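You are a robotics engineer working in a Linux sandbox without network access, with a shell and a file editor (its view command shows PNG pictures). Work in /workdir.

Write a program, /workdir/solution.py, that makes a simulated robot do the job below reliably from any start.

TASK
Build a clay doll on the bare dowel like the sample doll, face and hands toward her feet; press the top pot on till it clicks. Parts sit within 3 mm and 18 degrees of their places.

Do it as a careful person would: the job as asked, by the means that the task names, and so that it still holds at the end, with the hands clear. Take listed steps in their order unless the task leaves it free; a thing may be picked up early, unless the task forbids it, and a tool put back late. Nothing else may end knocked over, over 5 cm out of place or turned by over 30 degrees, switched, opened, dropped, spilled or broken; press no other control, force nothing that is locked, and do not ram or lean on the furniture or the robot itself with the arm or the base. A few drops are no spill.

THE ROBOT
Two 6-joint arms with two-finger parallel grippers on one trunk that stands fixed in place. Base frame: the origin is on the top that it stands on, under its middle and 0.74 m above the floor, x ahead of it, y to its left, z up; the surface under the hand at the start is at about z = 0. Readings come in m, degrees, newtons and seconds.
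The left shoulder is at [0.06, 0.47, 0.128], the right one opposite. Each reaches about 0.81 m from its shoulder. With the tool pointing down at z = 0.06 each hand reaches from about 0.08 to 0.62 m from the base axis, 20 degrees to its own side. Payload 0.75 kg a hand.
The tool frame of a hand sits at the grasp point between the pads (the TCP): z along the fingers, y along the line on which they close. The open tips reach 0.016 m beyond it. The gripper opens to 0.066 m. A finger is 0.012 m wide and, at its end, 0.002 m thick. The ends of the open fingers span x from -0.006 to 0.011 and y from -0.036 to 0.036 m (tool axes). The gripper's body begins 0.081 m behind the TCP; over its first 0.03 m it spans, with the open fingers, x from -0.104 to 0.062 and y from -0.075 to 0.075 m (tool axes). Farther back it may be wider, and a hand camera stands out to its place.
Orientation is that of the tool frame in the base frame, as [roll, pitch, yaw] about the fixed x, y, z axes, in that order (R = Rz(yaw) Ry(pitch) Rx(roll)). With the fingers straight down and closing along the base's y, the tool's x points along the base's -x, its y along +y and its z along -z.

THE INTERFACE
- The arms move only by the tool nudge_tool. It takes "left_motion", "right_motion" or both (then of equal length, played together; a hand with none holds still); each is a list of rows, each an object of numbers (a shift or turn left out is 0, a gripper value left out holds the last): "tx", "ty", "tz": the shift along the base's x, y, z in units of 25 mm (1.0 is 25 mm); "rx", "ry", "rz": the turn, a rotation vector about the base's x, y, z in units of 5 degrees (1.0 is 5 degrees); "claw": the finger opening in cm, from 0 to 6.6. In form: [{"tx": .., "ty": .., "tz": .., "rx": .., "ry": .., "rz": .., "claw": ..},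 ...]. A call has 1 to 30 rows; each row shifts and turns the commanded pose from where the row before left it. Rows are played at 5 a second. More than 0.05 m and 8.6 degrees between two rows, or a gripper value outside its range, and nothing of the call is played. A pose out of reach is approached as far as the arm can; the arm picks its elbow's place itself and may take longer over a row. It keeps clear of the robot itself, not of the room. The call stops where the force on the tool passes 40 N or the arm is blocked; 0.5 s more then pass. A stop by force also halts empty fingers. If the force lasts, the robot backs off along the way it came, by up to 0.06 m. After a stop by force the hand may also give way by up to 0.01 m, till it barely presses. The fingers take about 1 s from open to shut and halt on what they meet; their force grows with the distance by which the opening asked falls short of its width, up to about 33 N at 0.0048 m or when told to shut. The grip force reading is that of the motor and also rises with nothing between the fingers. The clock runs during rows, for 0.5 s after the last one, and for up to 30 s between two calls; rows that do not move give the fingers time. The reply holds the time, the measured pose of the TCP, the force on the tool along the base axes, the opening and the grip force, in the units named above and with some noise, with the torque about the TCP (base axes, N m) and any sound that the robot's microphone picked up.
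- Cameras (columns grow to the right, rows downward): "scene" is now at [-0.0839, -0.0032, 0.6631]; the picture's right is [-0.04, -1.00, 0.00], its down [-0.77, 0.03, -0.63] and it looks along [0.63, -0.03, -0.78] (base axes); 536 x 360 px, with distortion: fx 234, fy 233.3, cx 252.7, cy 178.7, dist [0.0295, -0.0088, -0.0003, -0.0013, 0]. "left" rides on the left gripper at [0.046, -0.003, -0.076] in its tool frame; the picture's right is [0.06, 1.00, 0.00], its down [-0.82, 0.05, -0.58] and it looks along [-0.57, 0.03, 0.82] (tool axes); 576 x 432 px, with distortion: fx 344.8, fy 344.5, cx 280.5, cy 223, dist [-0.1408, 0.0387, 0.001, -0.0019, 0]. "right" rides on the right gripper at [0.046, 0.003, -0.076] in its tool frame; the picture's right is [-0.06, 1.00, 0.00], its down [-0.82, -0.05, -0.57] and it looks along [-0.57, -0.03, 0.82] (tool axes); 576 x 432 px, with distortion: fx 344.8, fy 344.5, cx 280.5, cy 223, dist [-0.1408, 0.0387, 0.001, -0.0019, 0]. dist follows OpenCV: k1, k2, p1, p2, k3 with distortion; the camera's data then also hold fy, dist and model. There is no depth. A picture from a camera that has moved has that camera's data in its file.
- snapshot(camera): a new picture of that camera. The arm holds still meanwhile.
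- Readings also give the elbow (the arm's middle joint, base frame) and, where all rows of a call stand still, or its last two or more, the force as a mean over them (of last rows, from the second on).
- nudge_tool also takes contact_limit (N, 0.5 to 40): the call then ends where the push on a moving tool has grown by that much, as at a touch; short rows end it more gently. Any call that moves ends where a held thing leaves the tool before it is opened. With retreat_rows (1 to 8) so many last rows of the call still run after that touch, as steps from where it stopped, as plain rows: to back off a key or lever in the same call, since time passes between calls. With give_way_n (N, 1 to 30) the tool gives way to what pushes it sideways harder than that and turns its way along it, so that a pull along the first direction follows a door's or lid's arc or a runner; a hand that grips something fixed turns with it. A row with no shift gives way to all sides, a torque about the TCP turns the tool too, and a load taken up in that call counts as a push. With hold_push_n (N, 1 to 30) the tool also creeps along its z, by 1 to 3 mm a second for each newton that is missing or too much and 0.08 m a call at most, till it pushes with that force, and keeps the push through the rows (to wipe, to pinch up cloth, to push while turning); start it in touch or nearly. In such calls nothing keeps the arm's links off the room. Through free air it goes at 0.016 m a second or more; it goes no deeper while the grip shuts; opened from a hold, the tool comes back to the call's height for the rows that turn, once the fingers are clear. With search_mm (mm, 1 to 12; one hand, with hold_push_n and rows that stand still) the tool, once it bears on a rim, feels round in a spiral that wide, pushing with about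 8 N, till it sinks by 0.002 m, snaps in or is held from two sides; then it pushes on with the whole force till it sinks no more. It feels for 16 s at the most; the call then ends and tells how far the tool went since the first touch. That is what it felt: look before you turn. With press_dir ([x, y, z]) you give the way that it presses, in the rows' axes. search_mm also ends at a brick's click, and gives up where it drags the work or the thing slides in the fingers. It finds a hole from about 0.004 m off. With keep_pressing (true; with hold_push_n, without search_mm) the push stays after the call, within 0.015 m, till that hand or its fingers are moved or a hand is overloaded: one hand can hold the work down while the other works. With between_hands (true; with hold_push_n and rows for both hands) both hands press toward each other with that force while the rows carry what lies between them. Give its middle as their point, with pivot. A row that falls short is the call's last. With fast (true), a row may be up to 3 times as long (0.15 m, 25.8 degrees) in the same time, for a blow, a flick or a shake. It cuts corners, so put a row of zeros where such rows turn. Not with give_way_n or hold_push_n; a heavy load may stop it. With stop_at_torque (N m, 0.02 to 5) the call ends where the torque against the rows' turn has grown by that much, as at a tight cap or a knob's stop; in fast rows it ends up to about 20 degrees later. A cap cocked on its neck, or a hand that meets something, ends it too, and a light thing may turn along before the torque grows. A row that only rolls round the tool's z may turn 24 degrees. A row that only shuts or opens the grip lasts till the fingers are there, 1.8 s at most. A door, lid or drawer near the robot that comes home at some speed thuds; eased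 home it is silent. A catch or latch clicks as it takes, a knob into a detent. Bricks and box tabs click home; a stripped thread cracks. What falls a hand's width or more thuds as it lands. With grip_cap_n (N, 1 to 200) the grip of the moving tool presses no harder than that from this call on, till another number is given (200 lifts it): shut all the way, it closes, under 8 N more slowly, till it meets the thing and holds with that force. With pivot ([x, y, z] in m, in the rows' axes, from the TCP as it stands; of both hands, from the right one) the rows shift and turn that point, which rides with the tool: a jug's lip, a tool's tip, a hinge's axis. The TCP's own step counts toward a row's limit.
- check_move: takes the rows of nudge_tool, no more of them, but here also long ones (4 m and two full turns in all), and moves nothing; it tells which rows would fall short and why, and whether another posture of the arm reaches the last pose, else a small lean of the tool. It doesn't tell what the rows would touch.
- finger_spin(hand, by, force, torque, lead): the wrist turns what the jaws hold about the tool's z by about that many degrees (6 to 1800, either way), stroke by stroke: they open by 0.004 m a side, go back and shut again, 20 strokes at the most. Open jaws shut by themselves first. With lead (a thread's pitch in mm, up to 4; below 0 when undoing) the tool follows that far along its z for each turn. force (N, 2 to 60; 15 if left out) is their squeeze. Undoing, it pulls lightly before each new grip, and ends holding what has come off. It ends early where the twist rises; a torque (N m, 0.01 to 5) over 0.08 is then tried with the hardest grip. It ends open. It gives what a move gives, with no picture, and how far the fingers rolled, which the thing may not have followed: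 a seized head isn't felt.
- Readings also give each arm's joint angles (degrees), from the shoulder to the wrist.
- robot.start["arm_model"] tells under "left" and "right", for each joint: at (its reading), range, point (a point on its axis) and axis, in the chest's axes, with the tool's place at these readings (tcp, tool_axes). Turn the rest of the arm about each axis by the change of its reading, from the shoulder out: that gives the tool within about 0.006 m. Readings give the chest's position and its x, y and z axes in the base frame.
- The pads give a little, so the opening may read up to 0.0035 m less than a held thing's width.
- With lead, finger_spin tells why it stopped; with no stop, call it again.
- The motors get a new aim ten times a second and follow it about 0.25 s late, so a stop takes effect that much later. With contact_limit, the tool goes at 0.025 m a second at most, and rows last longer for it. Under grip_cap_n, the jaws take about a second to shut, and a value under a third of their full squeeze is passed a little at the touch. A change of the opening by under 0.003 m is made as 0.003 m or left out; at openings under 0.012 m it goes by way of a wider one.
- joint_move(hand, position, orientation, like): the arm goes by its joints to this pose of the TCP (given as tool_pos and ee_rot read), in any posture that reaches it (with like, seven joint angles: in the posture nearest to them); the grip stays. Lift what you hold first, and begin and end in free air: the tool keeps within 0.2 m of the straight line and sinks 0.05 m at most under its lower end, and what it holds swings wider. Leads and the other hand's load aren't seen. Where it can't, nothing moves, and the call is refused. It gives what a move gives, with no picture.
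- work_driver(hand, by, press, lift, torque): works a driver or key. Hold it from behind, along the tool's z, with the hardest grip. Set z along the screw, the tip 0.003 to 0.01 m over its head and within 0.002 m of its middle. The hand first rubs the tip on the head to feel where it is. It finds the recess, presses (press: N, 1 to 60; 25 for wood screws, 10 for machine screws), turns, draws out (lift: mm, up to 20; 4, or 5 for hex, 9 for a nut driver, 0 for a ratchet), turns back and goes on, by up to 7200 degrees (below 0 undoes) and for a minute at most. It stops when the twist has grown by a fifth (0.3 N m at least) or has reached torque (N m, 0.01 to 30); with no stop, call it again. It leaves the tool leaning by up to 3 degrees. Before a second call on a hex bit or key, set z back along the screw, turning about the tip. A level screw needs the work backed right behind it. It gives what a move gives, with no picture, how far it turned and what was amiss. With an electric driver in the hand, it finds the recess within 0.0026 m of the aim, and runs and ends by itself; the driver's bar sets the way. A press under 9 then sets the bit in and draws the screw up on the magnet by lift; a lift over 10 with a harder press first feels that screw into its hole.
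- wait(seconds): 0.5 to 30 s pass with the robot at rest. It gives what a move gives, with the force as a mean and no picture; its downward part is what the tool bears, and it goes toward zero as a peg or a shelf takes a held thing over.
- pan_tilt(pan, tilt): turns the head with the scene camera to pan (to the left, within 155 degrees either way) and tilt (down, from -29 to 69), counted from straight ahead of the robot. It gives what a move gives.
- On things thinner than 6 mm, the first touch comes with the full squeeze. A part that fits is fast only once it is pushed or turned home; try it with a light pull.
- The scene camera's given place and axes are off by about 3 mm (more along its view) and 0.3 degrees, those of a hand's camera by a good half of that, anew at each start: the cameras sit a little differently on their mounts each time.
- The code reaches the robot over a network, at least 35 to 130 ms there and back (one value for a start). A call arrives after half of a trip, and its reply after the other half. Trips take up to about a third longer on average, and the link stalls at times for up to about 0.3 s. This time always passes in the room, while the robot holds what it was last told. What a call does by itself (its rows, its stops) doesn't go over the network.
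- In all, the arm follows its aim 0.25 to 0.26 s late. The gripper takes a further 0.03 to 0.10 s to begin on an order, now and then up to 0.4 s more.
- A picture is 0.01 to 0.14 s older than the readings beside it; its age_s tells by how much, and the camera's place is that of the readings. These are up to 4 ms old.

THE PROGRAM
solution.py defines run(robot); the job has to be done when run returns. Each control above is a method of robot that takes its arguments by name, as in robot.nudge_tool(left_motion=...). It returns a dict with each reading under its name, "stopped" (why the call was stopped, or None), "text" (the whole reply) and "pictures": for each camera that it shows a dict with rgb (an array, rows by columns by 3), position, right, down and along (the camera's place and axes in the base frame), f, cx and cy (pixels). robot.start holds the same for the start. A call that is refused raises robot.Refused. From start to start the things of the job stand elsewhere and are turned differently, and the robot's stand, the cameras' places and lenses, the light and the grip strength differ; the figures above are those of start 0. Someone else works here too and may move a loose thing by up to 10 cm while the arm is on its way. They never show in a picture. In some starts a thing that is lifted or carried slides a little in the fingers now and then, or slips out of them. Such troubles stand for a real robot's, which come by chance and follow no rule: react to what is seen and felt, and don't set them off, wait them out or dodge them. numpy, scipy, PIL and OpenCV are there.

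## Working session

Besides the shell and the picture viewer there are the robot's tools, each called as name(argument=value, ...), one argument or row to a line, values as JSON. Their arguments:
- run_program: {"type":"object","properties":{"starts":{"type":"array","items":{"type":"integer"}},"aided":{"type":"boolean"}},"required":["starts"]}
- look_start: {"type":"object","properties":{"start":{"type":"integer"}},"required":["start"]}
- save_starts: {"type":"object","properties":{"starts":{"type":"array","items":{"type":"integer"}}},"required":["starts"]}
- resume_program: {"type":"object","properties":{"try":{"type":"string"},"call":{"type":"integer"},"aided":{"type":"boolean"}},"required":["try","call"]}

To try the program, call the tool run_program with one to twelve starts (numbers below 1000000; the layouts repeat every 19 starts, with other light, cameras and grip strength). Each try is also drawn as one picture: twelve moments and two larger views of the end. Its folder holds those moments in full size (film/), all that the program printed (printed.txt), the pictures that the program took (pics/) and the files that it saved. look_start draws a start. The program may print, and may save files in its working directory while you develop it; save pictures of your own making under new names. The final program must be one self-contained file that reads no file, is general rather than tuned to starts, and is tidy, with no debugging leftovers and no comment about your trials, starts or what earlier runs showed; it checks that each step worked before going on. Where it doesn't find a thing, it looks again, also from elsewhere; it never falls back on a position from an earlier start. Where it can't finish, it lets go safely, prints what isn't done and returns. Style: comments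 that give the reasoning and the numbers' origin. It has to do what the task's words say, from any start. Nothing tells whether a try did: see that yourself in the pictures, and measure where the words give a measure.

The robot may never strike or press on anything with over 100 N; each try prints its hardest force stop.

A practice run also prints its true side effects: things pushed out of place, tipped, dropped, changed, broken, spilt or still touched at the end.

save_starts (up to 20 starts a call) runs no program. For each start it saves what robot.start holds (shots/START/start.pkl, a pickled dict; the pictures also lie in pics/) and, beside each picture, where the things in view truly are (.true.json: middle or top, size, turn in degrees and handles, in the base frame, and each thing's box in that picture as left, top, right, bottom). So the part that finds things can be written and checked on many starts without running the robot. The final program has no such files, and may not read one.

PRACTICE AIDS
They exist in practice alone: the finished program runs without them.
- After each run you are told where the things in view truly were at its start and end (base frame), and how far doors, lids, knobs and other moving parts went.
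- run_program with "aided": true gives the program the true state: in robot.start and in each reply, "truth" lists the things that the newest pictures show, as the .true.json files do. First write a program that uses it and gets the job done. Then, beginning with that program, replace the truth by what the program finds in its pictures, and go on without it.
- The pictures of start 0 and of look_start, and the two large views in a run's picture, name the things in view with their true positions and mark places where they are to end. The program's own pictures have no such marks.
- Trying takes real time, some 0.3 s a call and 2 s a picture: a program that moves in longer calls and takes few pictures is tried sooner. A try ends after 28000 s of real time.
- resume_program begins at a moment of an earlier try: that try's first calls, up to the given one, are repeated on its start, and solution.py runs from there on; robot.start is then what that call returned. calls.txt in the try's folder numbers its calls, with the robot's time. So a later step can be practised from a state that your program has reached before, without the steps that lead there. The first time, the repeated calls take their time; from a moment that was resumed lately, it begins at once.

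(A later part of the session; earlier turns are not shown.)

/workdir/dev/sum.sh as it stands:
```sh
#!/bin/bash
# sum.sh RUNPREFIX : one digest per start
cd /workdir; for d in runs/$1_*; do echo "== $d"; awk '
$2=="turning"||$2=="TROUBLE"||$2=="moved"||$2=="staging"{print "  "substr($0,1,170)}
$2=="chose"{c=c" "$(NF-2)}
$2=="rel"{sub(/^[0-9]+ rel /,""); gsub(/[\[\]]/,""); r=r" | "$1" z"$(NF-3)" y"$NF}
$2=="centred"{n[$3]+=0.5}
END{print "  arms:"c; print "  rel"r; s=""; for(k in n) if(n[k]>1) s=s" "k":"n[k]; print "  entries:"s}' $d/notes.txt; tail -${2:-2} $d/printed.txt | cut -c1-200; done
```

run_program(
  starts=[6,25,41,54,73,90],
  aided=true,
)

```text
start 6: the program ran to its end; ended at 840 s after 585 calls; force stops 0; side effects: none; picture: runs/034_start6/film.png
truly, at the start (base frame, m): doll skirt middle [0.242, -0.253, 0.017], turned 13.0 degrees; doll frill middle [0.46, 0.204, 0.023], turned -123.0 degrees; doll bodice middle [0.499, -0.206, 0.02], turned -54.0 degrees; doll necklace middle [0.427, 0.0, 0.014], turned -74.0 degrees; doll head middle [0.5, -0.095, 0.018], turned -15.0 degrees; pot pad middle [0.521, -0.01, 0.005], turned 102.0 degrees; large water pot middle [0.351, -0.074, 0.025], turned -53.0 degrees; small water pot middle [0.346, -0.218, 0.022], turned -2.0 degrees; doll stand middle [0.335, 0.03, 0.115], turned 90.0 degrees; narrow project board middle [0.375, 0.03, 0.005], turned 90.0 degrees; sample doll middle [0.338, 0.265, 0.122], turned 90.0 degrees
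truly, at the end (base frame, m): doll skirt middle [0.338, 0.029, 0.042], turned 6.0 degrees; doll frill middle [0.338, 0.029, 0.073], turned -19.0 degrees; doll bodice middle [0.344, 0.029, 0.105], turned 90.0 degrees; doll head middle [0.331, 0.029, 0.15], turned 95.0 degrees; pot pad middle [0.338, 0.029, 0.172], turned 151.0 degrees; large water pot middle [0.337, 0.029, 0.193], turned -4.0 degrees; small water pot middle [0.337, 0.029, 0.222], turned -93.0 degrees; sample doll middle [0.338, 0.265, 0.122], turned 90.0 degrees
The doll is built, and the top pot has clicked.
calls 586 cpu 77

start 25: the program ran to its end; ended at 1050 s after 729 calls; force stops 0; side effects: none; picture: runs/034_start25/film.png
truly, at the start (base frame, m): doll skirt middle [0.242, -0.253, 0.017], turned 13.0 degrees; doll frill middle [0.46, 0.204, 0.023], turned -123.0 degrees; doll bodice middle [0.499, -0.206, 0.02], turned -54.0 degrees; doll necklace middle [0.427, 0.0, 0.014], turned -74.0 degrees; doll head middle [0.5, -0.095, 0.018], turned -15.0 degrees; pot pad middle [0.521, -0.01, 0.005], turned 102.0 degrees; large water pot middle [0.351, -0.074, 0.025], turned -53.0 degrees; small water pot middle [0.346, -0.218, 0.022], turned -2.0 degrees; doll stand middle [0.335, 0.03, 0.115], turned 90.0 degrees; narrow project board middle [0.375, 0.03, 0.005], turned 90.0 degrees; sample doll middle [0.338, 0.265, 0.122], turned 90.0 degrees
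truly, at the end (base frame, m): doll skirt middle [0.337, 0.029, 0.042], turned -64.0 degrees; doll frill middle [0.336, 0.029, 0.073], turned -13.0 degrees; doll bodice middle [0.343, 0.03, 0.105], turned 92.0 degrees; doll head middle [0.33, 0.03, 0.15], turned 87.0 degrees; pot pad middle [0.337, 0.03, 0.172], turned 161.0 degrees; large water pot middle [0.337, 0.029, 0.193], turned -11.0 degrees; small water pot middle [0.337, 0.029, 0.222], turned 170.0 degrees; sample doll middle [0.338, 0.265, 0.122], turned 90.0 degrees
The doll is built, and the top pot has clicked.
calls 730 cpu 91

start 41: the program ran to its end; ended at 793 s after 505 calls; force stops 0; side effects: none; picture: runs/034_start41/film.png
truly, at the start (base frame, m): doll skirt middle [0.106, -0.061, 0.017], turned -78.0 degrees; doll frill middle [0.279, -0.139, 0.023], turned 156.0 degrees; doll bodice middle [0.077, -0.165, 0.018], turned -180.0 degrees; doll necklace middle [0.348, -0.011, 0.014], turned 148.0 degrees; doll head middle [0.263, -0.218, 0.027], turned -47.0 degrees; pot pad middle [0.14, -0.188, 0.005], turned 126.0 degrees; large water pot middle [0.355, -0.126, 0.025], turned 159.0 degrees; small water pot middle [0.415, -0.282, 0.013], turned -70.0 degrees; sample doll middle [0.238, 0.215, 0.122], turned 90.0 degrees
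truly, at the end (base frame, m): doll skirt middle [0.236, -0.019, 0.042], turned -15.0 degrees; doll frill middle [0.236, -0.019, 0.073], turned -80.0 degrees; doll bodice middle [0.242, -0.019, 0.105], turned 91.0 degrees; doll head middle [0.229, -0.019, 0.15], turned 90.0 degrees; large water pot middle [0.235, -0.019, 0.193], turned 74.0 degrees; small water pot middle [0.235, -0.019, 0.222], turned 25.0 degrees; sample doll middle [0.238, 0.215, 0.122], turned 90.0 degrees
Trying again, since the skirt is no longer where it was.
The doll is built, and the top pot has clicked.
calls 506 cpu 80

start 54: the program ran to its end; ended at 782 s after 515 calls; force stops 0; side effects: none; picture: runs/034_start54/film.png
truly, at the start (base frame, m): doll skirt middle [0.18, -0.15, 0.026], turned 90.0 degrees; doll frill middle [0.326, -0.085, 0.022], turned -158.0 degrees; doll bodice middle [0.365, -0.289, 0.018], turned -59.0 degrees; doll necklace middle [0.305, 0.062, 0.014], turned 78.0 degrees; doll head middle [0.143, 0.136, 0.027], turned 14.0 degrees; pot pad middle [0.066, -0.228, 0.005], turned -164.0 degrees; large water pot middle [0.18, -0.07, 0.025], turned 90.0 degrees; small water pot middle [0.379, -0.188, 0.013], turned -22.0 degrees; doll stand middle [0.185, 0.03, 0.115], turned 90.0 degrees; narrow project board middle [0.225, 0.03, 0.005], turned 90.0 degrees; sample doll middle [0.188, 0.265, 0.122], turned 90.0 degrees
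truly, at the end (base frame, m): doll skirt middle [0.183, 0.034, 0.042], turned -130.0 degrees; doll frill middle [0.184, 0.033, 0.073], turned -46.0 degrees; doll bodice middle [0.19, 0.033, 0.105], turned 89.0 degrees; doll necklace middle [0.184, 0.033, 0.127], turned 72.0 degrees; doll head middle [0.177, 0.033, 0.15], turned 87.0 degrees; large water pot middle [0.184, 0.033, 0.193], turned 154.0 degrees; small water pot middle [0.184, 0.033, 0.222], turned 163.0 degrees; sample doll middle [0.188, 0.265, 0.122], turned 90.0 degrees
The doll is built, and the top pot has clicked.
calls 516 cpu 69

start 73: the program ran to its end; ended at 796 s after 522 calls; force stops 0; side effects: none; picture: runs/034_start73/film.png
truly, at the start (base frame, m): doll skirt middle [0.18, -0.15, 0.026], turned 90.0 degrees; doll frill middle [0.326, -0.085, 0.022], turned -158.0 degrees; doll bodice middle [0.365, -0.289, 0.018], turned -59.0 degrees; doll necklace middle [0.305, 0.062, 0.014], turned 78.0 degrees; doll head middle [0.143, 0.136, 0.027], turned 14.0 degrees; pot pad middle [0.066, -0.228, 0.005], turned -164.0 degrees; large water pot middle [0.18, -0.07, 0.025], turned 90.0 degrees; small water pot middle [0.379, -0.188, 0.013], turned -22.0 degrees; doll stand middle [0.185, 0.03, 0.115], turned 90.0 degrees; narrow project board middle [0.225, 0.03, 0.005], turned 90.0 degrees; sample doll middle [0.188, 0.265, 0.122], turned 90.0 degrees
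truly, at the end (base frame, m): doll skirt middle [0.184, 0.033, 0.042], turned -123.0 degrees; doll frill middle [0.185, 0.032, 0.073], turned -128.0 degrees; doll bodice middle [0.191, 0.032, 0.105], turned 91.0 degrees; doll necklace middle [0.185, 0.032, 0.127], turned 62.0 degrees; doll head middle [0.178, 0.032, 0.15], turned 90.0 degrees; large water pot middle [0.185, 0.032, 0.193], turned 161.0 degrees; small water pot middle [0.185, 0.032, 0.222], turned -96.0 degrees; sample doll middle [0.188, 0.265, 0.122], turned 90.0 degrees
The doll is built, and the top pot has clicked.
calls 523 cpu 69

start 90: the program ran to its end; ended at 856 s after 567 calls; force stops 0; side effects: none; picture: runs/034_start90/film.png
truly, at the start (base frame, m): doll skirt middle [0.459, -0.239, 0.017], turned 105.0 degrees; doll frill middle [0.413, 0.102, 0.023], turned -152.0 degrees; doll bodice middle [0.475, -0.111, 0.018], turned -101.0 degrees; doll necklace middle [0.401, 0.009, 0.014], turned -77.0 degrees; doll head middle [0.219, 0.131, 0.018], turned -100.0 degrees; pot pad middle [0.285, -0.183, 0.014], turned -97.0 degrees; large water pot middle [0.212, -0.13, 0.019], turned 124.0 degrees; small water pot middle [0.465, -0.02, 0.013], turned -165.0 degrees; doll stand middle [0.285, -0.02, 0.115], turned 90.0 degrees; sample doll middle [0.288, 0.215, 0.122], turned 90.0 degrees; narrow project board middle [0.325, -0.02, 0.005], turned 90.0 degrees
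truly, at the end (base frame, m): doll skirt middle [0.288, -0.02, 0.042], turned -15.0 degrees; doll frill middle [0.287, -0.02, 0.073], turned -66.0 degrees; doll bodice middle [0.293, -0.02, 0.105], turned 90.0 degrees; doll necklace middle [0.287, -0.02, 0.127], turned -146.0 degrees; doll head middle [0.281, -0.02, 0.15], turned 90.0 degrees; pot pad middle [0.287, -0.021, 0.172], turned 149.0 degrees; large water pot middle [0.287, -0.02, 0.193], turned 156.0 degrees; small water pot middle [0.287, -0.02, 0.222], turned -134.0 degrees; sample doll middle [0.288, 0.215, 0.122], turned 90.0 degrees
The doll is built, and the top pot has clicked.
calls 568 cpu 75
```

```bash
cd /workdir && ls && wc -l src/*.py && dev/sum.sh 034 2>&1 | head -150
```

```text
__pycache__
dev
mont.py
pics
runs
shots
solution.py
src
src_bak4
src_bak5
src_bak6
start0
tab.py
   117 src/a_geometry.py
   146 src/b_shapes.py
   272 src/c_vision.py
   273 src/d_arm.py
   302 src/e_bench.py
   248 src/f_find.py
   204 src/g_plan.py
   248 src/h_build.py
   141 src/i_job.py
    12 src/z_run.py
  1963 total
== runs/034_start25
  174 staging bodice [268.0 -157.7 15.3]
  307 staging head [244.0 -160.0 0.0]
  346 staging head [244.0 -160.0 0.0]
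  arms: right left right right right right right right right right right
  rel | skirt z1.1 y-2.3 | frill z0.7 y-8.8 | bodice z0.0 y0.5 | necklace z0.5 y6.2 | head z-0.3 y-0.3 | pad z-0.0 y0.8 | large z41.0 y-17.3 | large z-0.4 y-0.4 | small z2.1 y0.6 | small z2.6 y4.1 | small z1.9 y1.2 | small z0.6 y8.6
  entries:
The doll is built, and the top pot has clicked.
calls 730 cpu 91
== runs/034_start41
  35 TROUBLE skirt the skirt is no longer where it was
  40 moved skirt [103.8 -57.0 0.3] [139.0 -4.0 0.0] 0.94
  arms: right left right right right right right right right
  rel | skirt z0.8 y0.1 | frill z0.9 y-7.8 | bodice z-0.5 y0.8 | necklace z0.9 y-7.9 | head z-0.0 y-0.7 | pad z0.3 y29.0 | large z38.5 y-4.7 | large z-0.2 y5.0 | small z1.8 y5.6
  entries:
The doll is built, and the top pot has clicked.
calls 506 cpu 80
== runs/034_start54
  arms: right right right right left right right right
  rel | skirt z1.3 y-2.4 | frill z1.5 y-3.3 | bodice z-0.1 y3.8 | necklace z1.0 y-1.7 | head z-0.5 y-1.1 | pad z0.2 y1.2 | large z38.8 y-9.8 | large z-0.2 y0.6 | small z1.5 y-12.6
  entries:
The doll is built, and the top pot has clicked.
calls 516 cpu 69
== runs/034_start6
  161 staging bodice [262.0 -160.9 15.5]
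  288 staging head [241.0 -148.0 0.0]
  arms: right left right right right right right right right right
  rel | skirt z1.2 y-2.6 | frill z0.3 y-4.3 | bodice z-0.3 y-1.4 | necklace z1.0 y11.6 | head z-0.2 y2.0 | pad z0.1 y-22.2 | large z27.8 y2.0 | large z-0.2 y-18.3 | small z2.3 y-9.3 | small z1.3 y1.2
  entries:
The doll is built, and the top pot has clicked.
calls 586 cpu 77
== runs/034_start73
  arms: right right right right left right right right
  rel | skirt z1.4 y12.7 | frill z1.1 y-15.9 | bodice z0.3 y2.0 | necklace z0.7 y6.3 | head z-0.7 y-0.6 | pad z0.3 y9.0 | large z37.8 y4.5 | large z-0.3 y38.3 | small z1.5 y-0.7
  entries:
The doll is built, and the top pot has clicked.
calls 523 cpu 69
== runs/034_start90
  155 staging bodice [370.0 -124.0 9.0]
  297 staging head [379.0 -133.0 9.0]
  arms: right right right right right right right right right right
  rel | skirt z1.3 y-3.5 | frill z0.9 y-3.8 | bodice z-0.2 y0.5 | necklace z1.0 y-4.6 | head z-0.1 y-0.4 | pad z0.3 y0.0 | large z36.2 y-1.9 | large z-0.4 y-14.8 | small z1.1 y8.3
  entries:
The doll is built, and the top pot has clicked.
calls 568 cpu 75
```

```bash
cd /workdir && cat src/a_geometry.py src/b_shapes.py src/c_vision.py
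```

```text
import re
from contextlib import suppress
from copy import copy

import cv2
import numpy as np
from scipy.sparse.csgraph import dijkstra
from scipy.spatial.transform import Rotation

MM = 0.001
DEG = np.pi / 180


# ---------------------------------------------------------------------------------- geometry
# A pose is a 4 x 4 matrix.  Lengths are in metres and angles in radians unless marked.

def turn(axis, angle):
    """Pose(s) that turn about the x (0), y (1) or z (2) axis."""
    c, s = np.cos(angle), np.sin(angle)
    i, j = (axis + 1) % 3, (axis + 2) % 3
    T = np.zeros(np.shape(angle) + (4, 4))
    T[..., axis, axis] = T[..., 3, 3] = 1
    T[..., i, i], T[..., i, j], T[..., j, i], T[..., j, j] = c, -s, s, c
    return T


def spins(count):
    """So many poses, turned evenly about z."""
    return turn(2, np.arange(count) * 2 * np.pi / count)


def shift(x, y, z):
    T = np.eye(4)
    T[:3, 3] = x, y, z
    return T


def pose_of(position, axes):
    T = shift(*position)
    T[:3, :3] = axes
    return T


def apply(T, points):
    return points @ np.swapaxes(T[..., :3, :3], -1, -2) + T[..., None, :3, 3]


def moved(T, step):
    """T shifted by step[:3] and turned about its own origin by the rotation vector step[3:]."""
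    return pose_of(T[:3, 3] + step[:3], cv2.Rodrigues(np.array(step[3:], float))[0] @ T[:3, :3])


def step_to(A, B):
    """The step for which moved(A, step) is B."""
    return np.r_[B[:3, 3] - A[:3, 3], Rotation.from_matrix(B[:3, :3] @ A[:3, :3].T).as_rotvec()]


def raised(T, height):
    return shift(0, 0, height) @ T


def bearing(vector):
    return np.arctan2(vector[1], vector[0])


def tilt_of(T):
    return np.arccos(np.clip(T[2, 2], -1, 1))


def upright(T, height):
    """T stood up straight at the given height."""
    return shift(*T[:2, 3], height) @ turn(2, bearing(T[:, 0]))


def wrapped(angle):
    return (angle + np.pi) % (2 * np.pi) - np.pi


def pointing(heading, pitch):
    """Tool axes for fingers that point along `heading`, `pitch` below level, camera underneath."""
    return turn(2, heading) @ turn(1, np.pi / 2 + pitch)


inv = np.linalg.inv
norm = np.linalg.norm


# -------------------------------------------------------------------------------- kinematics
# Link lengths and joint ranges are those of robot.start["arm_model"], with the ranges drawn in
# by a few degrees.  Both arms are described with the same sense of turning.

SHOULDERS = {"right": shift(0.06, -0.47, 0.128), "left": shift(0.06, 0.47, 0.128)}
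UPPER_ARM, FOREARM, HAND = (0.0595, 0, 0.3), 0.3, 0.1997
JOINTS_LOW = np.array([-165, -95, 25, -165, 14, -165]) * DEG    # joint 5 stays off its singular zero
JOINTS_HIGH = np.array([165, 64, 170, 165, 118, 165]) * DEG


def links(side, q):
    """Poses of the elbow, the wrist and the tool for joint angles q (..., 6)."""
    q = np.moveaxis(q, -1, 0)
    elbow = SHOULDERS[side] @ turn(2, q[0]) @ turn(1, q[1]) @ shift(*UPPER_ARM)
    wrist = elbow @ turn(1, q[2]) @ shift(0, 0, FOREARM)
    tool = wrist @ turn(2, q[3]) @ turn(1, q[4]) @ turn(2, q[5]) @ shift(0, 0, HAND)
    return elbow, wrist, tool


def joints_for(side, T):
    """Joint angles (elbow up, joint 5 positive) for tool poses (..., 4, 4); NaN out of reach."""
    x, y, z = np.moveaxis(T[..., :3, 3] - HAND * T[..., :3, 2] - SHOULDERS[side][:3, 3], -1, 0)
    out, upper, kink = np.hypot(x, y), norm(UPPER_ARM), np.arctan2(UPPER_ARM[0], UPPER_ARM[2])
    cosine = (out ** 2 + z ** 2 - upper ** 2 - FOREARM ** 2) / (2 * upper * FOREARM)
    bend = np.arccos(np.where(np.abs(cosine) < 1.01, cosine.clip(-1, 1), np.nan))
    q1, q3 = np.arctan2(y, x), bend + kink
    q2 = np.arctan2(out, z) - np.arctan2(FOREARM * np.sin(bend), upper + FOREARM * np.cos(bend)) - kink
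    M = turn(1, -q2 - q3) @ turn(2, -q1) @ T
    return np.stack([q1, q2, q3, np.arctan2(M[..., 1, 2], M[..., 0, 2]),
                     np.arccos(np.clip(M[..., 2, 2], -1, 1)), np.arctan2(M[..., 2, 1], -M[..., 2, 0])], -1)


# ------------------------------------------------------------------------------------ shapes
# Every thing is a list of convex, evenly coloured pieces.  Its origin is the middle of its
# underside, z is the dowel's direction and x the way the doll faces.  The numbers are in mm:
# overall sizes as listed for the things, profiles fitted to close-ups of them.

class Piece:
    """A convex solid or, with `normals`, a patch of surface that shows from its outer side only."""

    def __init__(self, colour, points, normals=None):
        self.colour, self.points, self.normals = colour, np.array(points, float) * MM, normals
        self.centre = (self.points.min(0) + self.points.max(0)) / 2


def rings(profile, count=48):
    a = np.arange(count) * 2 * np.pi / count
    return np.vstack([np.c_[r * np.cos(a), r * np.sin(a), np.full(count, z)] for r, z in profile])


def lathe(colour, *profile):
    """A turned body through the given (radius, height) pairs."""
    return Piece(colour, rings(profile))


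def disc(colour, radius, z, facing=1):
    """A flat face, seen only from above (facing 1) or from below (-1)."""
    return Piece(colour, rings([(radius, z)]), np.array([0, 0, facing]))


def ball(colour, centre, radii):
    a = np.linspace(0, np.pi, 13)
    return Piece(colour, centre + rings(zip(np.sin(a), np.cos(a)), 24) * radii)


def rod(colour, start, end, radius):
    axis = np.subtract(end, start)
    axes = Rotation.align_vectors([axis], [[0, 0, 1]])[0]
    return Piece(colour, start + axes.apply(rings([(radius, 0), (radius, norm(axis))], 16)))


def mirrored(*pieces):
    return list(pieces) + [Piece(p.colour, p.points * [1, -1, 1] / MM) for p in pieces]


def ends(colour, bottom_radius, top_radius, height, dome=0):
    """The top and underside of a part, each with the mouth of the bore; a domed one shows by its rim."""
    return [disc(colour, top_radius, height - dome), disc("black", 4.2, height + 0.05),
            disc(colour, bottom_radius, dome, -1), disc("black", 4.2, -0.05, -1)]


def bulge(radius, middle, half_height, bottom, top):
    """Profile of a spheroid between two heights."""
    return [(radius * np.sqrt(1 - ((z - middle) / half_height) ** 2), z) for z in np.linspace(bottom, top, 9)]


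def face(profile):
    """The painted face, 68 degrees to either side, drawn at the depth of the slice that it lies on."""
    points = np.array([(r * np.cos(a), r * np.sin(a), z) for r, z in profile for a in np.linspace(-68, 68, 29) * DEG])
    patch = Piece("tan", points, points - [0, 0, SKULL[1]])
    patch.centre = lathe("tan", *profile).centre
    return patch


SKULL = 19.7, 18.4, 20.4
SHOULDER, SLEEVE, ELBOW, WRIST = (0, 15.6, 28.5), (2.9, 19.1, 19.1), (9.2, 19.2, 12.1), (22.5, 2.8, 21.4)
SHAPES = {
    "skirt": [lathe("red", (28.6, 7.6), (28, 12), (26.6, 22), (23, 34)),
              lathe("gold", (28.6, 1.8), (28.6, 7.6)), lathe("red", (27, 0), (28.5, 1.8)), *ends("red", 27, 23, 34)],
    "frill": [lathe("yellow", (24.6, 6), (23.9, 11), (21.6, 18), (16.7, 24), (13.3, 28)),
              lathe("green", (24.6, 2.3), (24.6, 6)), lathe("yellow", (23.1, 0), (24.6, 2.3)),
              *ends("yellow", 23.1, 13.3, 28)],
    "bodice": [lathe("teal", (11.8, 0), (13.5, 10), (15, 22), (15, 31), (9.4, 36)),
               *mirrored(rod("teal", SHOULDER, SLEEVE, 4.7), rod("tan", SLEEVE, ELBOW, 3.6), ball("tan", ELBOW, 3.6),
                         rod("tan", ELBOW, WRIST, 3.6), rod("tan", WRIST, (22.5, 2.8, 28.4), 3.6)),
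               *ends("teal", 11.8, 9.4, 36)[1:]],
    "necklace": [lathe("gold", (9, 0), (12.3, 1), (12.3, 3.4)), lathe("white", (12, 3.4), (13.6, 4.5), (12, 5.6)),
                 lathe("gold", (12.3, 5.6), (12.3, 8), (9, 9)), *ends("gold", 12.3, 12.3, 9, 1)],
    "head": [lathe("black", *bulge(*SKULL, 4.8, 25.3)), face(bulge(*SKULL, 4.8, 25.3)),
             lathe("black", *bulge(*SKULL, 25.3, 34.2)), lathe("tan", *bulge(*SKULL, 34.2, 36)),
             lathe("tan", *bulge(*SKULL, 0, 4.8)), ball("black", (-24.4, 0, 17.7), (7.7, 9.1, 9.2)),
             *ends("tan", 8.5, 10, 36)[1::2]],
    "pad": [lathe("purple", (9, 0), (15, 1), (15, 8), (9, 9)), *ends("purple", 15, 15, 9, 1)],
    "large pot": [lathe("orange", *bulge(21.2, 13.4, 14.9, 0, 26.3)), lathe("orange", (11.5, 26.3), (13.8, 32)),
                  *ends("orange", 9.3, 13.8, 32)],
    "small pot": [lathe("green", *bulge(14.7, 10, 11.9, 0, 20.6)), lathe("green", (7.7, 20.6), (10.5, 25)),
                  disc("green", 10.5, 25), *ends("green", 8, 10.5, 25)[2:]],
}
ORDER = list(SHAPES)                                    # as on the sample, from the bottom up
FACING = ("bodice", "head")                             # the others are round
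HEIGHTS = dict(zip(ORDER, np.array([34, 28, 36, 9, 36, 9, 32, 25]) * MM))
BASE_HEIGHT, DOWEL_TOP = 16 * MM, 213 * MM              # above the underside of the stand
SEATS = dict(zip(ORDER, BASE_HEIGHT + np.cumsum([0] + list(HEIGHTS.values()))))
BOARD = np.array([190, 600, 9]) * MM

BASE = [lathe("white", (45, 0), (45, 16)), disc("white", 45, 16)]
FEET = mirrored(ball("tan", (36.4, 7.9, 18.4), (6.2, 5.8, 2.9)))


def doll(count, without=None):
    """The stand with the first `count` parts on it."""
    pieces = BASE + FEET
    for name in ORDER[:count]:
        for piece in SHAPES[name] if name != without else []:
            pieces.append(copy(piece))
            pieces[-1].points, pieces[-1].centre = (p + [0, 0, SEATS[name]] for p in (piece.points, piece.centre))
    return [piece for piece in pieces if piece.colour != "black" or piece.normals is None]


def dowel(count):
    """What shows of the dowel above the first `count` parts."""
    return [Piece("wood", rings([(3, z) for z in np.linspace(SEATS[name] / MM, 210, 12)] + [(1.3, 213)], 24))
            for name in ORDER[count:count + 1]]


SHAPES["stand"], SHAPES["sample"] = doll(0) + dowel(0), doll(len(ORDER))
SHAPES["board"] = [Piece("grey", [(x, y, 9) for x in np.linspace(-95, 95, 11) for y in np.linspace(-300, 300, 31)])]

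# One finger in the tool frame, its pad at y = 0: the outline that the hand's own camera sees.
FINGER = np.array([(8.8, 0, 15.2), (-1.5, 0, 15.2), (8.8, 0.4, 15.2), (-1.5, 0.4, 15.2),
                   (21, 6.8, -55), (-26.6, 6.8, -55), (22.6, 31, -55), (-15.4, 31, -55)])


def fingers(opening):
    return mirrored(Piece("black", FINGER + [0, opening / 2 / MM, 0]))


class Thing:
    """A shape at a pose.  `give` says how far (x, y, z, and about x, y, z) a fit may move it from `home`."""

    def __init__(self, name, pose, give=None, pieces=None):
        self.name, self.pieces = name, pieces or SHAPES[name]
        self.pose = self.home = pose
        self.give = give

    @property
    def centre(self):
        return self.pose[:3, 3] + self.pose[:3, 2] * HEIGHTS.get(self.name, 0) / 2


def leeway(sideways, up, tilt, yaw):
    """Standard deviations of a pose, from mm and degrees."""
    return np.array([sideways * MM, sideways * MM, up * MM, tilt * DEG, tilt * DEG, yaw * DEG])


STANDING, LOOSE = leeway(20, 0.2, 0.2, 30), leeway(10, 10, 15, 30)


# ------------------------------------------------------------------------------------ vision
# Hue and its spread (degrees) and the saturation from which a colour counts, read from pictures
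# that were balanced on the grey board.  The bare table has hue 36 and saturation 0.22.
HUES = {"red": (358, 9, 0.30), "orange": (19, 5, 0.55), "tan": (28, 5, 0.34), "wood": (35, 5, 0.24),
        "gold": (43, 5, 0.32), "yellow": (49, 6, 0.58), "green": (130, 22, 0.26), "teal": (182, 16, 0.26),
        "purple": (270, 22, 0.22)}
SWELL = 0.3                                             # pixels


def ramp(x, start, end):
    return np.clip((x - start) / (end - start), 0, 1)


def likeness(hsv, colour):
    """How well each pixel fits a named colour, from 0 to 1."""
    hue, saturation, value = hsv[..., 0], hsv[..., 1], hsv[..., 2]
    if colour == "black":
        return ramp(value, 0.6, 0.3)
    if colour == "grey":
        return ramp(saturation, 0.18, 0.08) * ramp(value, 0.3, 0.5)
    if colour == "white":
        return ramp(saturation, 0.24, 0.14) * ramp(value, 0.6, 1.6)
    middle, spread, least = HUES[colour]
    off = (hue - middle + 180) % 360 - 180
    return np.exp(-0.5 * (off / spread) ** 2) * ramp(saturation, least - 0.08, least + 0.08)


class View:
    """One undistorted picture, the pose of its camera and the things that stood before it."""

    def __init__(self, picture, tint):
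        height, width = picture["rgb"].shape[:2]
        self.f = picture["f"]
        self.size = np.array([width + 80, height + 60])         # room for the straightened corners
        self.middle = np.array([picture["cx"] + 40, picture["cy"] + 30])
        lens = np.array([[self.f, 0, picture["cx"]], [0, picture.get("fy", self.f), picture["cy"]], [0, 0, 1]])
        ideal = np.array([[self.f, 0, self.middle[0]], [0, self.f, self.middle[1]], [0, 0, 1]])
        u, v = cv2.initUndistortRectifyMap(lens, np.array(picture.get("dist", np.zeros(5))), None, ideal,
                                           tuple(self.size), cv2.CV_32FC1)
        self.inside = (u > 2) & (u < width - 3) & (v > 2) & (v < height - 3)
        self.inside[[0, -1]] = self.inside[:, [0, -1]] = False
        smooth = cv2.GaussianBlur(picture["rgb"].astype(np.float32), (0, 0), 0.6)
        self.rgb = cv2.remap(smooth, u, v, cv2.INTER_CUBIC, borderMode=cv2.BORDER_REPLICATE).clip(1, None)
        self.balance(tint)
        self.told = pose_of(picture["position"], Rotation.from_matrix(
            np.transpose([picture[axis] for axis in ("right", "down", "along")])).as_matrix())
        self.arm, self.q, self.hand, self.things = None, None, None, []
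        self.slack, self.give = np.zeros(6), leeway(3, 3, 0.3, 0.3)    # the scene camera's stated error

    def balance(self, tint):
        self.rgb /= np.float32(tint)
        self.hsv = cv2.cvtColor(self.rgb, cv2.COLOR_RGB2HSV)

    @property
    def pose(self):
        return moved(self.arm.tool_at(self.q) @ self.arm.mount if self.arm else self.told, self.slack)

    def pixels(self, local):
        return self.middle + self.f * local[..., :2] / np.maximum(local[..., 2:], 1e-3)

    def project(self, points):
        return self.pixels(apply(inv(self.pose), points))

    def lookup(self, image, uv, outside):
        u, v = np.moveaxis(np.clip(np.round(uv), 0, self.size - 1).astype(int), -1, 0)
        return np.where(self.inside[v, u], image[v, u], outside)

    def paint(self, things):
        """Draw the things from far to near, and the camera's own fingers over them.

        Returns, for each pixel, the index of the piece that shows there (-1: none), and for each
        piece (thing, piece, corners of its outline in the thing's frame, the same in the camera's).
        """
        to_camera, found = inv(self.pose), []
        placed = [(thing, to_camera @ thing.pose) for thing in things]
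        if self.hand and self.hand not in things:
            placed.append((self.hand, inv(self.arm.mount)))
        for thing, T in placed:
            for piece in thing.pieces:
                centre = T[:3, :3] @ piece.centre + T[:3, 3]
                local = apply(T, piece.points)
                facing = piece.normals is None or (piece.normals @ T[:3, :3].T * local).sum(1) < 0
                ahead = np.flatnonzero((local[:, 2] > 0.01) & facing)
                uv = self.pixels(local[ahead]).astype(np.float32)
                if len(uv) < 3 or (uv.max(0) < 0).any() or (uv.min(0) > self.size).any():
                    continue
                hull = ahead[cv2.convexHull(uv, returnPoints=False)[:, 0]]
                distance = {"board": np.inf, "fingers": 0}.get(thing.name, norm(centre))
                found.append((distance, (thing, piece, piece.points[hull], local[hull])))
        drawn = [entry for _, entry in sorted(found, key=lambda pair: -pair[0])]
        index = np.full(self.inside.shape, -1, np.int16)
        for k, (_, _, _, local) in enumerate(drawn):
            cv2.fillConvexPoly(index, np.round(self.pixels(local) * 8).astype(np.int32), k, shift=3)
        return index, drawn

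    def outline(self, index, drawn, k):
        """Points spaced along the visible outline of piece k: model point, pixel, outward normal."""
        thing, piece, corners, local = drawn[k]
        uv = self.pixels(local)
        sides = np.roll(uv, -1, 0) - uv
        lengths = norm(sides, axis=1) + 1e-9
        run = np.r_[0, np.cumsum(lengths)]
        along = np.arange(1.5, run[-1], np.clip(run[-1] / 60, 3, 7))
        a = np.searchsorted(run, along) - 1
        b, t = (a + 1) % len(uv), ((along - run[a]) / lengths[a])[:, None]
        at, normal = uv[a] + t * sides[a], sides[a, ::-1] * [1, -1] / lengths[a, None]
        t = t * local[a, 2:] / (t * local[a, 2:] + (1 - t) * local[b, 2:])      # perspective
        beyond = self.lookup(index, at + 3 * normal, k + 1)
        shows = (self.lookup(index, at - 1.2 * normal, -1) == k) & (beyond <= k)
        if piece.normals is None:           # solids of one colour run into each other without an edge
            shows &= ~np.isin(beyond, [j for j, (t, p, _, _) in enumerate(drawn) if t is thing and p.colour == piece.colour])
        return (corners[a] + t * (corners[b] - corners[a]))[shows], at[shows], normal[shows]

    def find_edges(self, at, normal, colour, reach):
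        """Look along each normal for the sharpest change, preferring one at which `colour` ends.

        Returns the offsets in pixels and a weight for each (0: no edge there).
        """
        s = np.arange(-reach - 2.5, reach + 2.6, 0.5)
        grid = (at[:, None] + normal[:, None] * s[:, None]).astype(np.float32)
        rgb = cv2.remap(self.rgb, grid[..., 0], grid[..., 1], cv2.INTER_LINEAR, borderMode=cv2.BORDER_REPLICATE)
        like = likeness(cv2.cvtColor(rgb, cv2.COLOR_RGB2HSV), colour)
        ending = np.clip(like[:, :-10] + like[:, 2:-8] - like[:, 8:-2] - like[:, 10:], 0, 2) / 2
        change = norm(rgb[:, 2:] - rgb[:, :-2], axis=2) / (rgb.mean((1, 2))[:, None] + 0.2)
        before, here, after, s = change[:, 3:-5], change[:, 4:-4], change[:, 5:-3], s[5:-5]
        merit = np.sqrt(here) * (ending + 0.2) * np.exp(-0.5 * (s / reach) ** 2)
        merit *= (here >= before) & (here > after) & (here > 0.03)
        best = np.arange(len(at)), merit.argmax(1)
        vertex = 0.25 * (before - after)[best] / np.minimum((before - 2 * here + after)[best], -1e-6)
        weight = (merit[best] > 0) * ramp(here[best], 0.02, 0.12) * (0.4 + 0.6 * ramp(ending[best], 0, 0.5))
        return s[best[1]] + np.clip(vertex, -0.5, 0.5), weight

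    def turn_onto(self, things):
        """Turn the camera, by up to 9 degrees, so that the things' bold colours lie where they show."""
        angles = np.arange(-9, 9.1, 0.5) * DEG
        turns = Rotation.from_rotvec(np.stack(np.meshgrid(angles, angles, angles[::3]), -1).reshape(-1, 3))
        score = 0
        for colour in ("red", "yellow", "teal", "purple", "orange", "green"):
            marks = [apply(t.pose, p.centre[None])[0] for t in things for p in t.pieces
                     if p.colour == colour and p.normals is None and np.ptp(p.points[:, 2]) > 8 * MM]
            blurred = cv2.GaussianBlur(likeness(self.hsv, colour), (0, 0), 10)
            local = apply(inv(self.pose), np.array(marks)) @ turns.as_matrix()
            score = score + self.lookup(blurred, self.pixels(local), 0).sum(1)
        self.slack = self.slack + np.r_[0, 0, 0, self.pose[:3, :3] @ turns[int(np.argmax(score))].as_rotvec()]

    def in_hand(self):
        """The same picture described in the tool frame; the fingers hide nothing that lies between them."""
        view = copy(self)
        view.arm, view.hand, view.told, view.things = None, None, self.arm.mount, []
        view.slack, view.give = np.zeros(6), np.full(6, 1e-6)
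        return view

    def sightings(self, wanted, reach):
        """Edges of the wanted things: for each, rows of model point, plane through the camera, weight."""
        index, drawn = self.paint(self.things)
        rows = {}
        for k, (thing, piece, _, _) in enumerate(drawn):
            if thing in wanted:
                points, at, normal = self.outline(index, drawn, k)
                if len(points):
                    offset, weight = self.find_edges(at, normal, piece.colour, reach)
                    plane = np.c_[normal, -(((at - self.middle) * normal).sum(1) + offset) / self.f]
                    rows.setdefault(thing, []).append(np.c_[points, plane, weight])
        return {thing: np.vstack(found) for thing, found in rows.items()}


def misfit(view, camera, thing, rows):
    """Distances in pixels from model points to their edges, and their gradients in space."""
    points = apply(thing.pose, rows[:, :3])
    rays = points - camera[:3, 3]
    gradient = rows[:, 3:6] @ camera[:3, :3].T * (view.f / (rays @ camera[:3, 2]))[:, None]
    error = (gradient * rays).sum(1)
    return error, gradient - np.outer(error / (rays @ camera[:3, 2]), camera[:3, 2]), points


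def adjust(views, things, reaches, arm=None):
    """Move the things, the cameras (within their slack) and an arm's errors till the outlines fit.

    Edges are sought within each of `reaches` pixels in turn.  The fit is Gauss-Newton with Cauchy
    weights, so that shadows, glare and whatever hides a thing count for little.  Returns for each
    thing the share of its outline that lies within a pixel of an edge.
    """
    column = {key: 6 * k for k, key in enumerate(things + views)}
    last = 6 * len(column)
    give = np.concatenate([key.give for key in column] + ([ARM_GIVE] if arm else []))
    for reach in reaches:
        seen = [(view, view.sightings(things, reach)) for view in views]
        for scale in (reach / 2, reach / 3, reach / 4):
            state = np.concatenate([step_to(t.home, t.pose) for t in things] + [v.slack for v in views]
                                   + ([arm.errors] if arm else []))
            hessian, slope = np.diag(give ** -2.0), state / give ** 2
            tally = {thing: np.array([0, 1e-9]) for thing in things}
            for view, found in seen:
                camera, with_arm = view.pose, arm is not None and view.arm is arm
                sway = arm.camera_sway(view.q) if with_arm else None
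                for thing, rows in found.items():
                    error, gradient, points = misfit(view, camera, thing, rows)
                    tally[thing] += np.sum((np.abs(error) < 1) & (rows[:, 6] > 0.2)), len(rows)
                    by_camera = -np.c_[gradient, np.cross(points - camera[:3, 3], gradient)]
                    J = np.c_[gradient, np.cross(points - thing.pose[:3, 3], gradient), by_camera]
                    used = np.r_[column[thing]:column[thing] + 6, column[view]:column[view] + 6]
                    if with_arm:
                        J, used = np.c_[J, by_camera @ sway], np.r_[used, last:len(give)]
                    # Edges are good to half a pixel, but neighbours err alike: at most 40 count in full.
                    weight = rows[:, 6] / (1 + (error / scale) ** 2) * min(1, 40 / len(rows)) / 0.5 ** 2
                    # Blur and shading swell or shrink a whole outline, which must not pass for distance.
                    common, firmness = J.T @ weight, weight.sum() + 1 / SWELL ** 2
                    hessian[np.ix_(used, used)] += J.T @ (J * weight[:, None]) - np.outer(common, common) / firmness
                    slope[used] += J.T @ (weight * error) - common * (weight @ error) / firmness
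            step = -np.linalg.solve(hessian, slope)
            for thing in things:
                thing.pose = moved(thing.pose, step[column[thing]:][:6])
            for view in views:
                view.slack = view.slack + step[column[view]:][:6]
            if arm:
                arm.errors = arm.errors + step[last:]
    return {thing: good / count for thing, (good, count) in tally.items()}


# --------------------------------------------------------------------------------- detection
GRID = np.stack(np.meshgrid(np.arange(-0.05, 0.70, 0.003), np.arange(-0.55, 0.55, 0.003)), -1).reshape(-1, 2)


def spot_scores(view, colour, points, radius, hidden=None):
    """For each point: how much better a blob of that radius there fits the colour than its surroundings.

    NaN where the point is out of the picture or mostly hidden.
    """
    shows = np.float32(view.inside if hidden is None else view.inside & ~hidden)
    sums = cv2.integral(np.dstack([likeness(view.hsv, colour) * shows, shows]), sdepth=cv2.CV_64F)
    local = apply(inv(view.pose), points)
    uv, size = view.pixels(local) + 0.5, view.f * radius / np.maximum(local[:, 2:], 0.03)

    def box(half):
        (u0, v0), (u1, v1) = (np.clip(np.round(uv + s * half), 0, view.size).astype(int).T for s in (-1, 1))
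        return sums[v1, u1] - sums[v0, u1] - sums[v1, u0] + sums[v0, u0]

    inner = box(0.8 * size)
    outer = box(1.7 * size) - box(1.15 * size)
    score = inner[:, 0] / (inner[:, 1] + 1) - outer[:, 0] / (outer[:, 1] + 1)
    return np.where(inner[:, 1] > 0.5 * (1.6 * size[:, 0]) ** 2, score, np.nan)


def find_board(view):
    """The board's pose: the rectangle of its size beyond whose four sides the colour turns warmer.

    Only the local contrast of wood and grey counts, since daylight and lamps tint the bench unevenly.
    """
    cell, best = 0.005, (-np.inf, None)
    steps = np.arange(-110, 111) * cell
    plan = np.dstack([*np.meshgrid(steps, steps, indexing="ij"), np.zeros((221, 221))])
    warmth = cv2.GaussianBlur(np.log(view.rgb[..., 0] / view.rgb[..., 2]), (0, 0), 1)
    width, length = np.round(BOARD[:2] / cell).astype(int)
    for yaw in np.arange(-90, 90, 1) * DEG:
        frame = shift(0.3, 0, BOARD[2]) @ turn(2, yaw)
        flat, score = view.lookup(warmth, view.project(apply(frame, plan)), np.nan), 0
        for axis, half, side in ((0, width // 2, (length, 1)), (1, length // 2, (1, width))):
            rise = np.nan_to_num(np.roll(flat, -2, axis) - np.roll(flat, 2, axis)).clip(-0.25, 0.25)
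            rise = cv2.blur(rise, side) * max(side) ** 0.5
            score += (np.roll(rise, -half, axis) - np.roll(rise, half, axis)) * (norm(plan, axis=-1) < 0.22)
        if score.max() > best[0]:
            best = score.max(), frame @ shift(*plan.reshape(-1, 3)[score.argmax()]) @ shift(0, 0, -BOARD[2])
    return best[1]


def median_colour(view, points, hidden=None):
    uv = view.project(points)
    shows = view.lookup(view.inside if hidden is None else ~hidden, uv, False)
    u, v = np.round(uv[shows]).astype(int).T
    return np.median(view.rgb[v, u], 0) if len(u) > 20 else None
```

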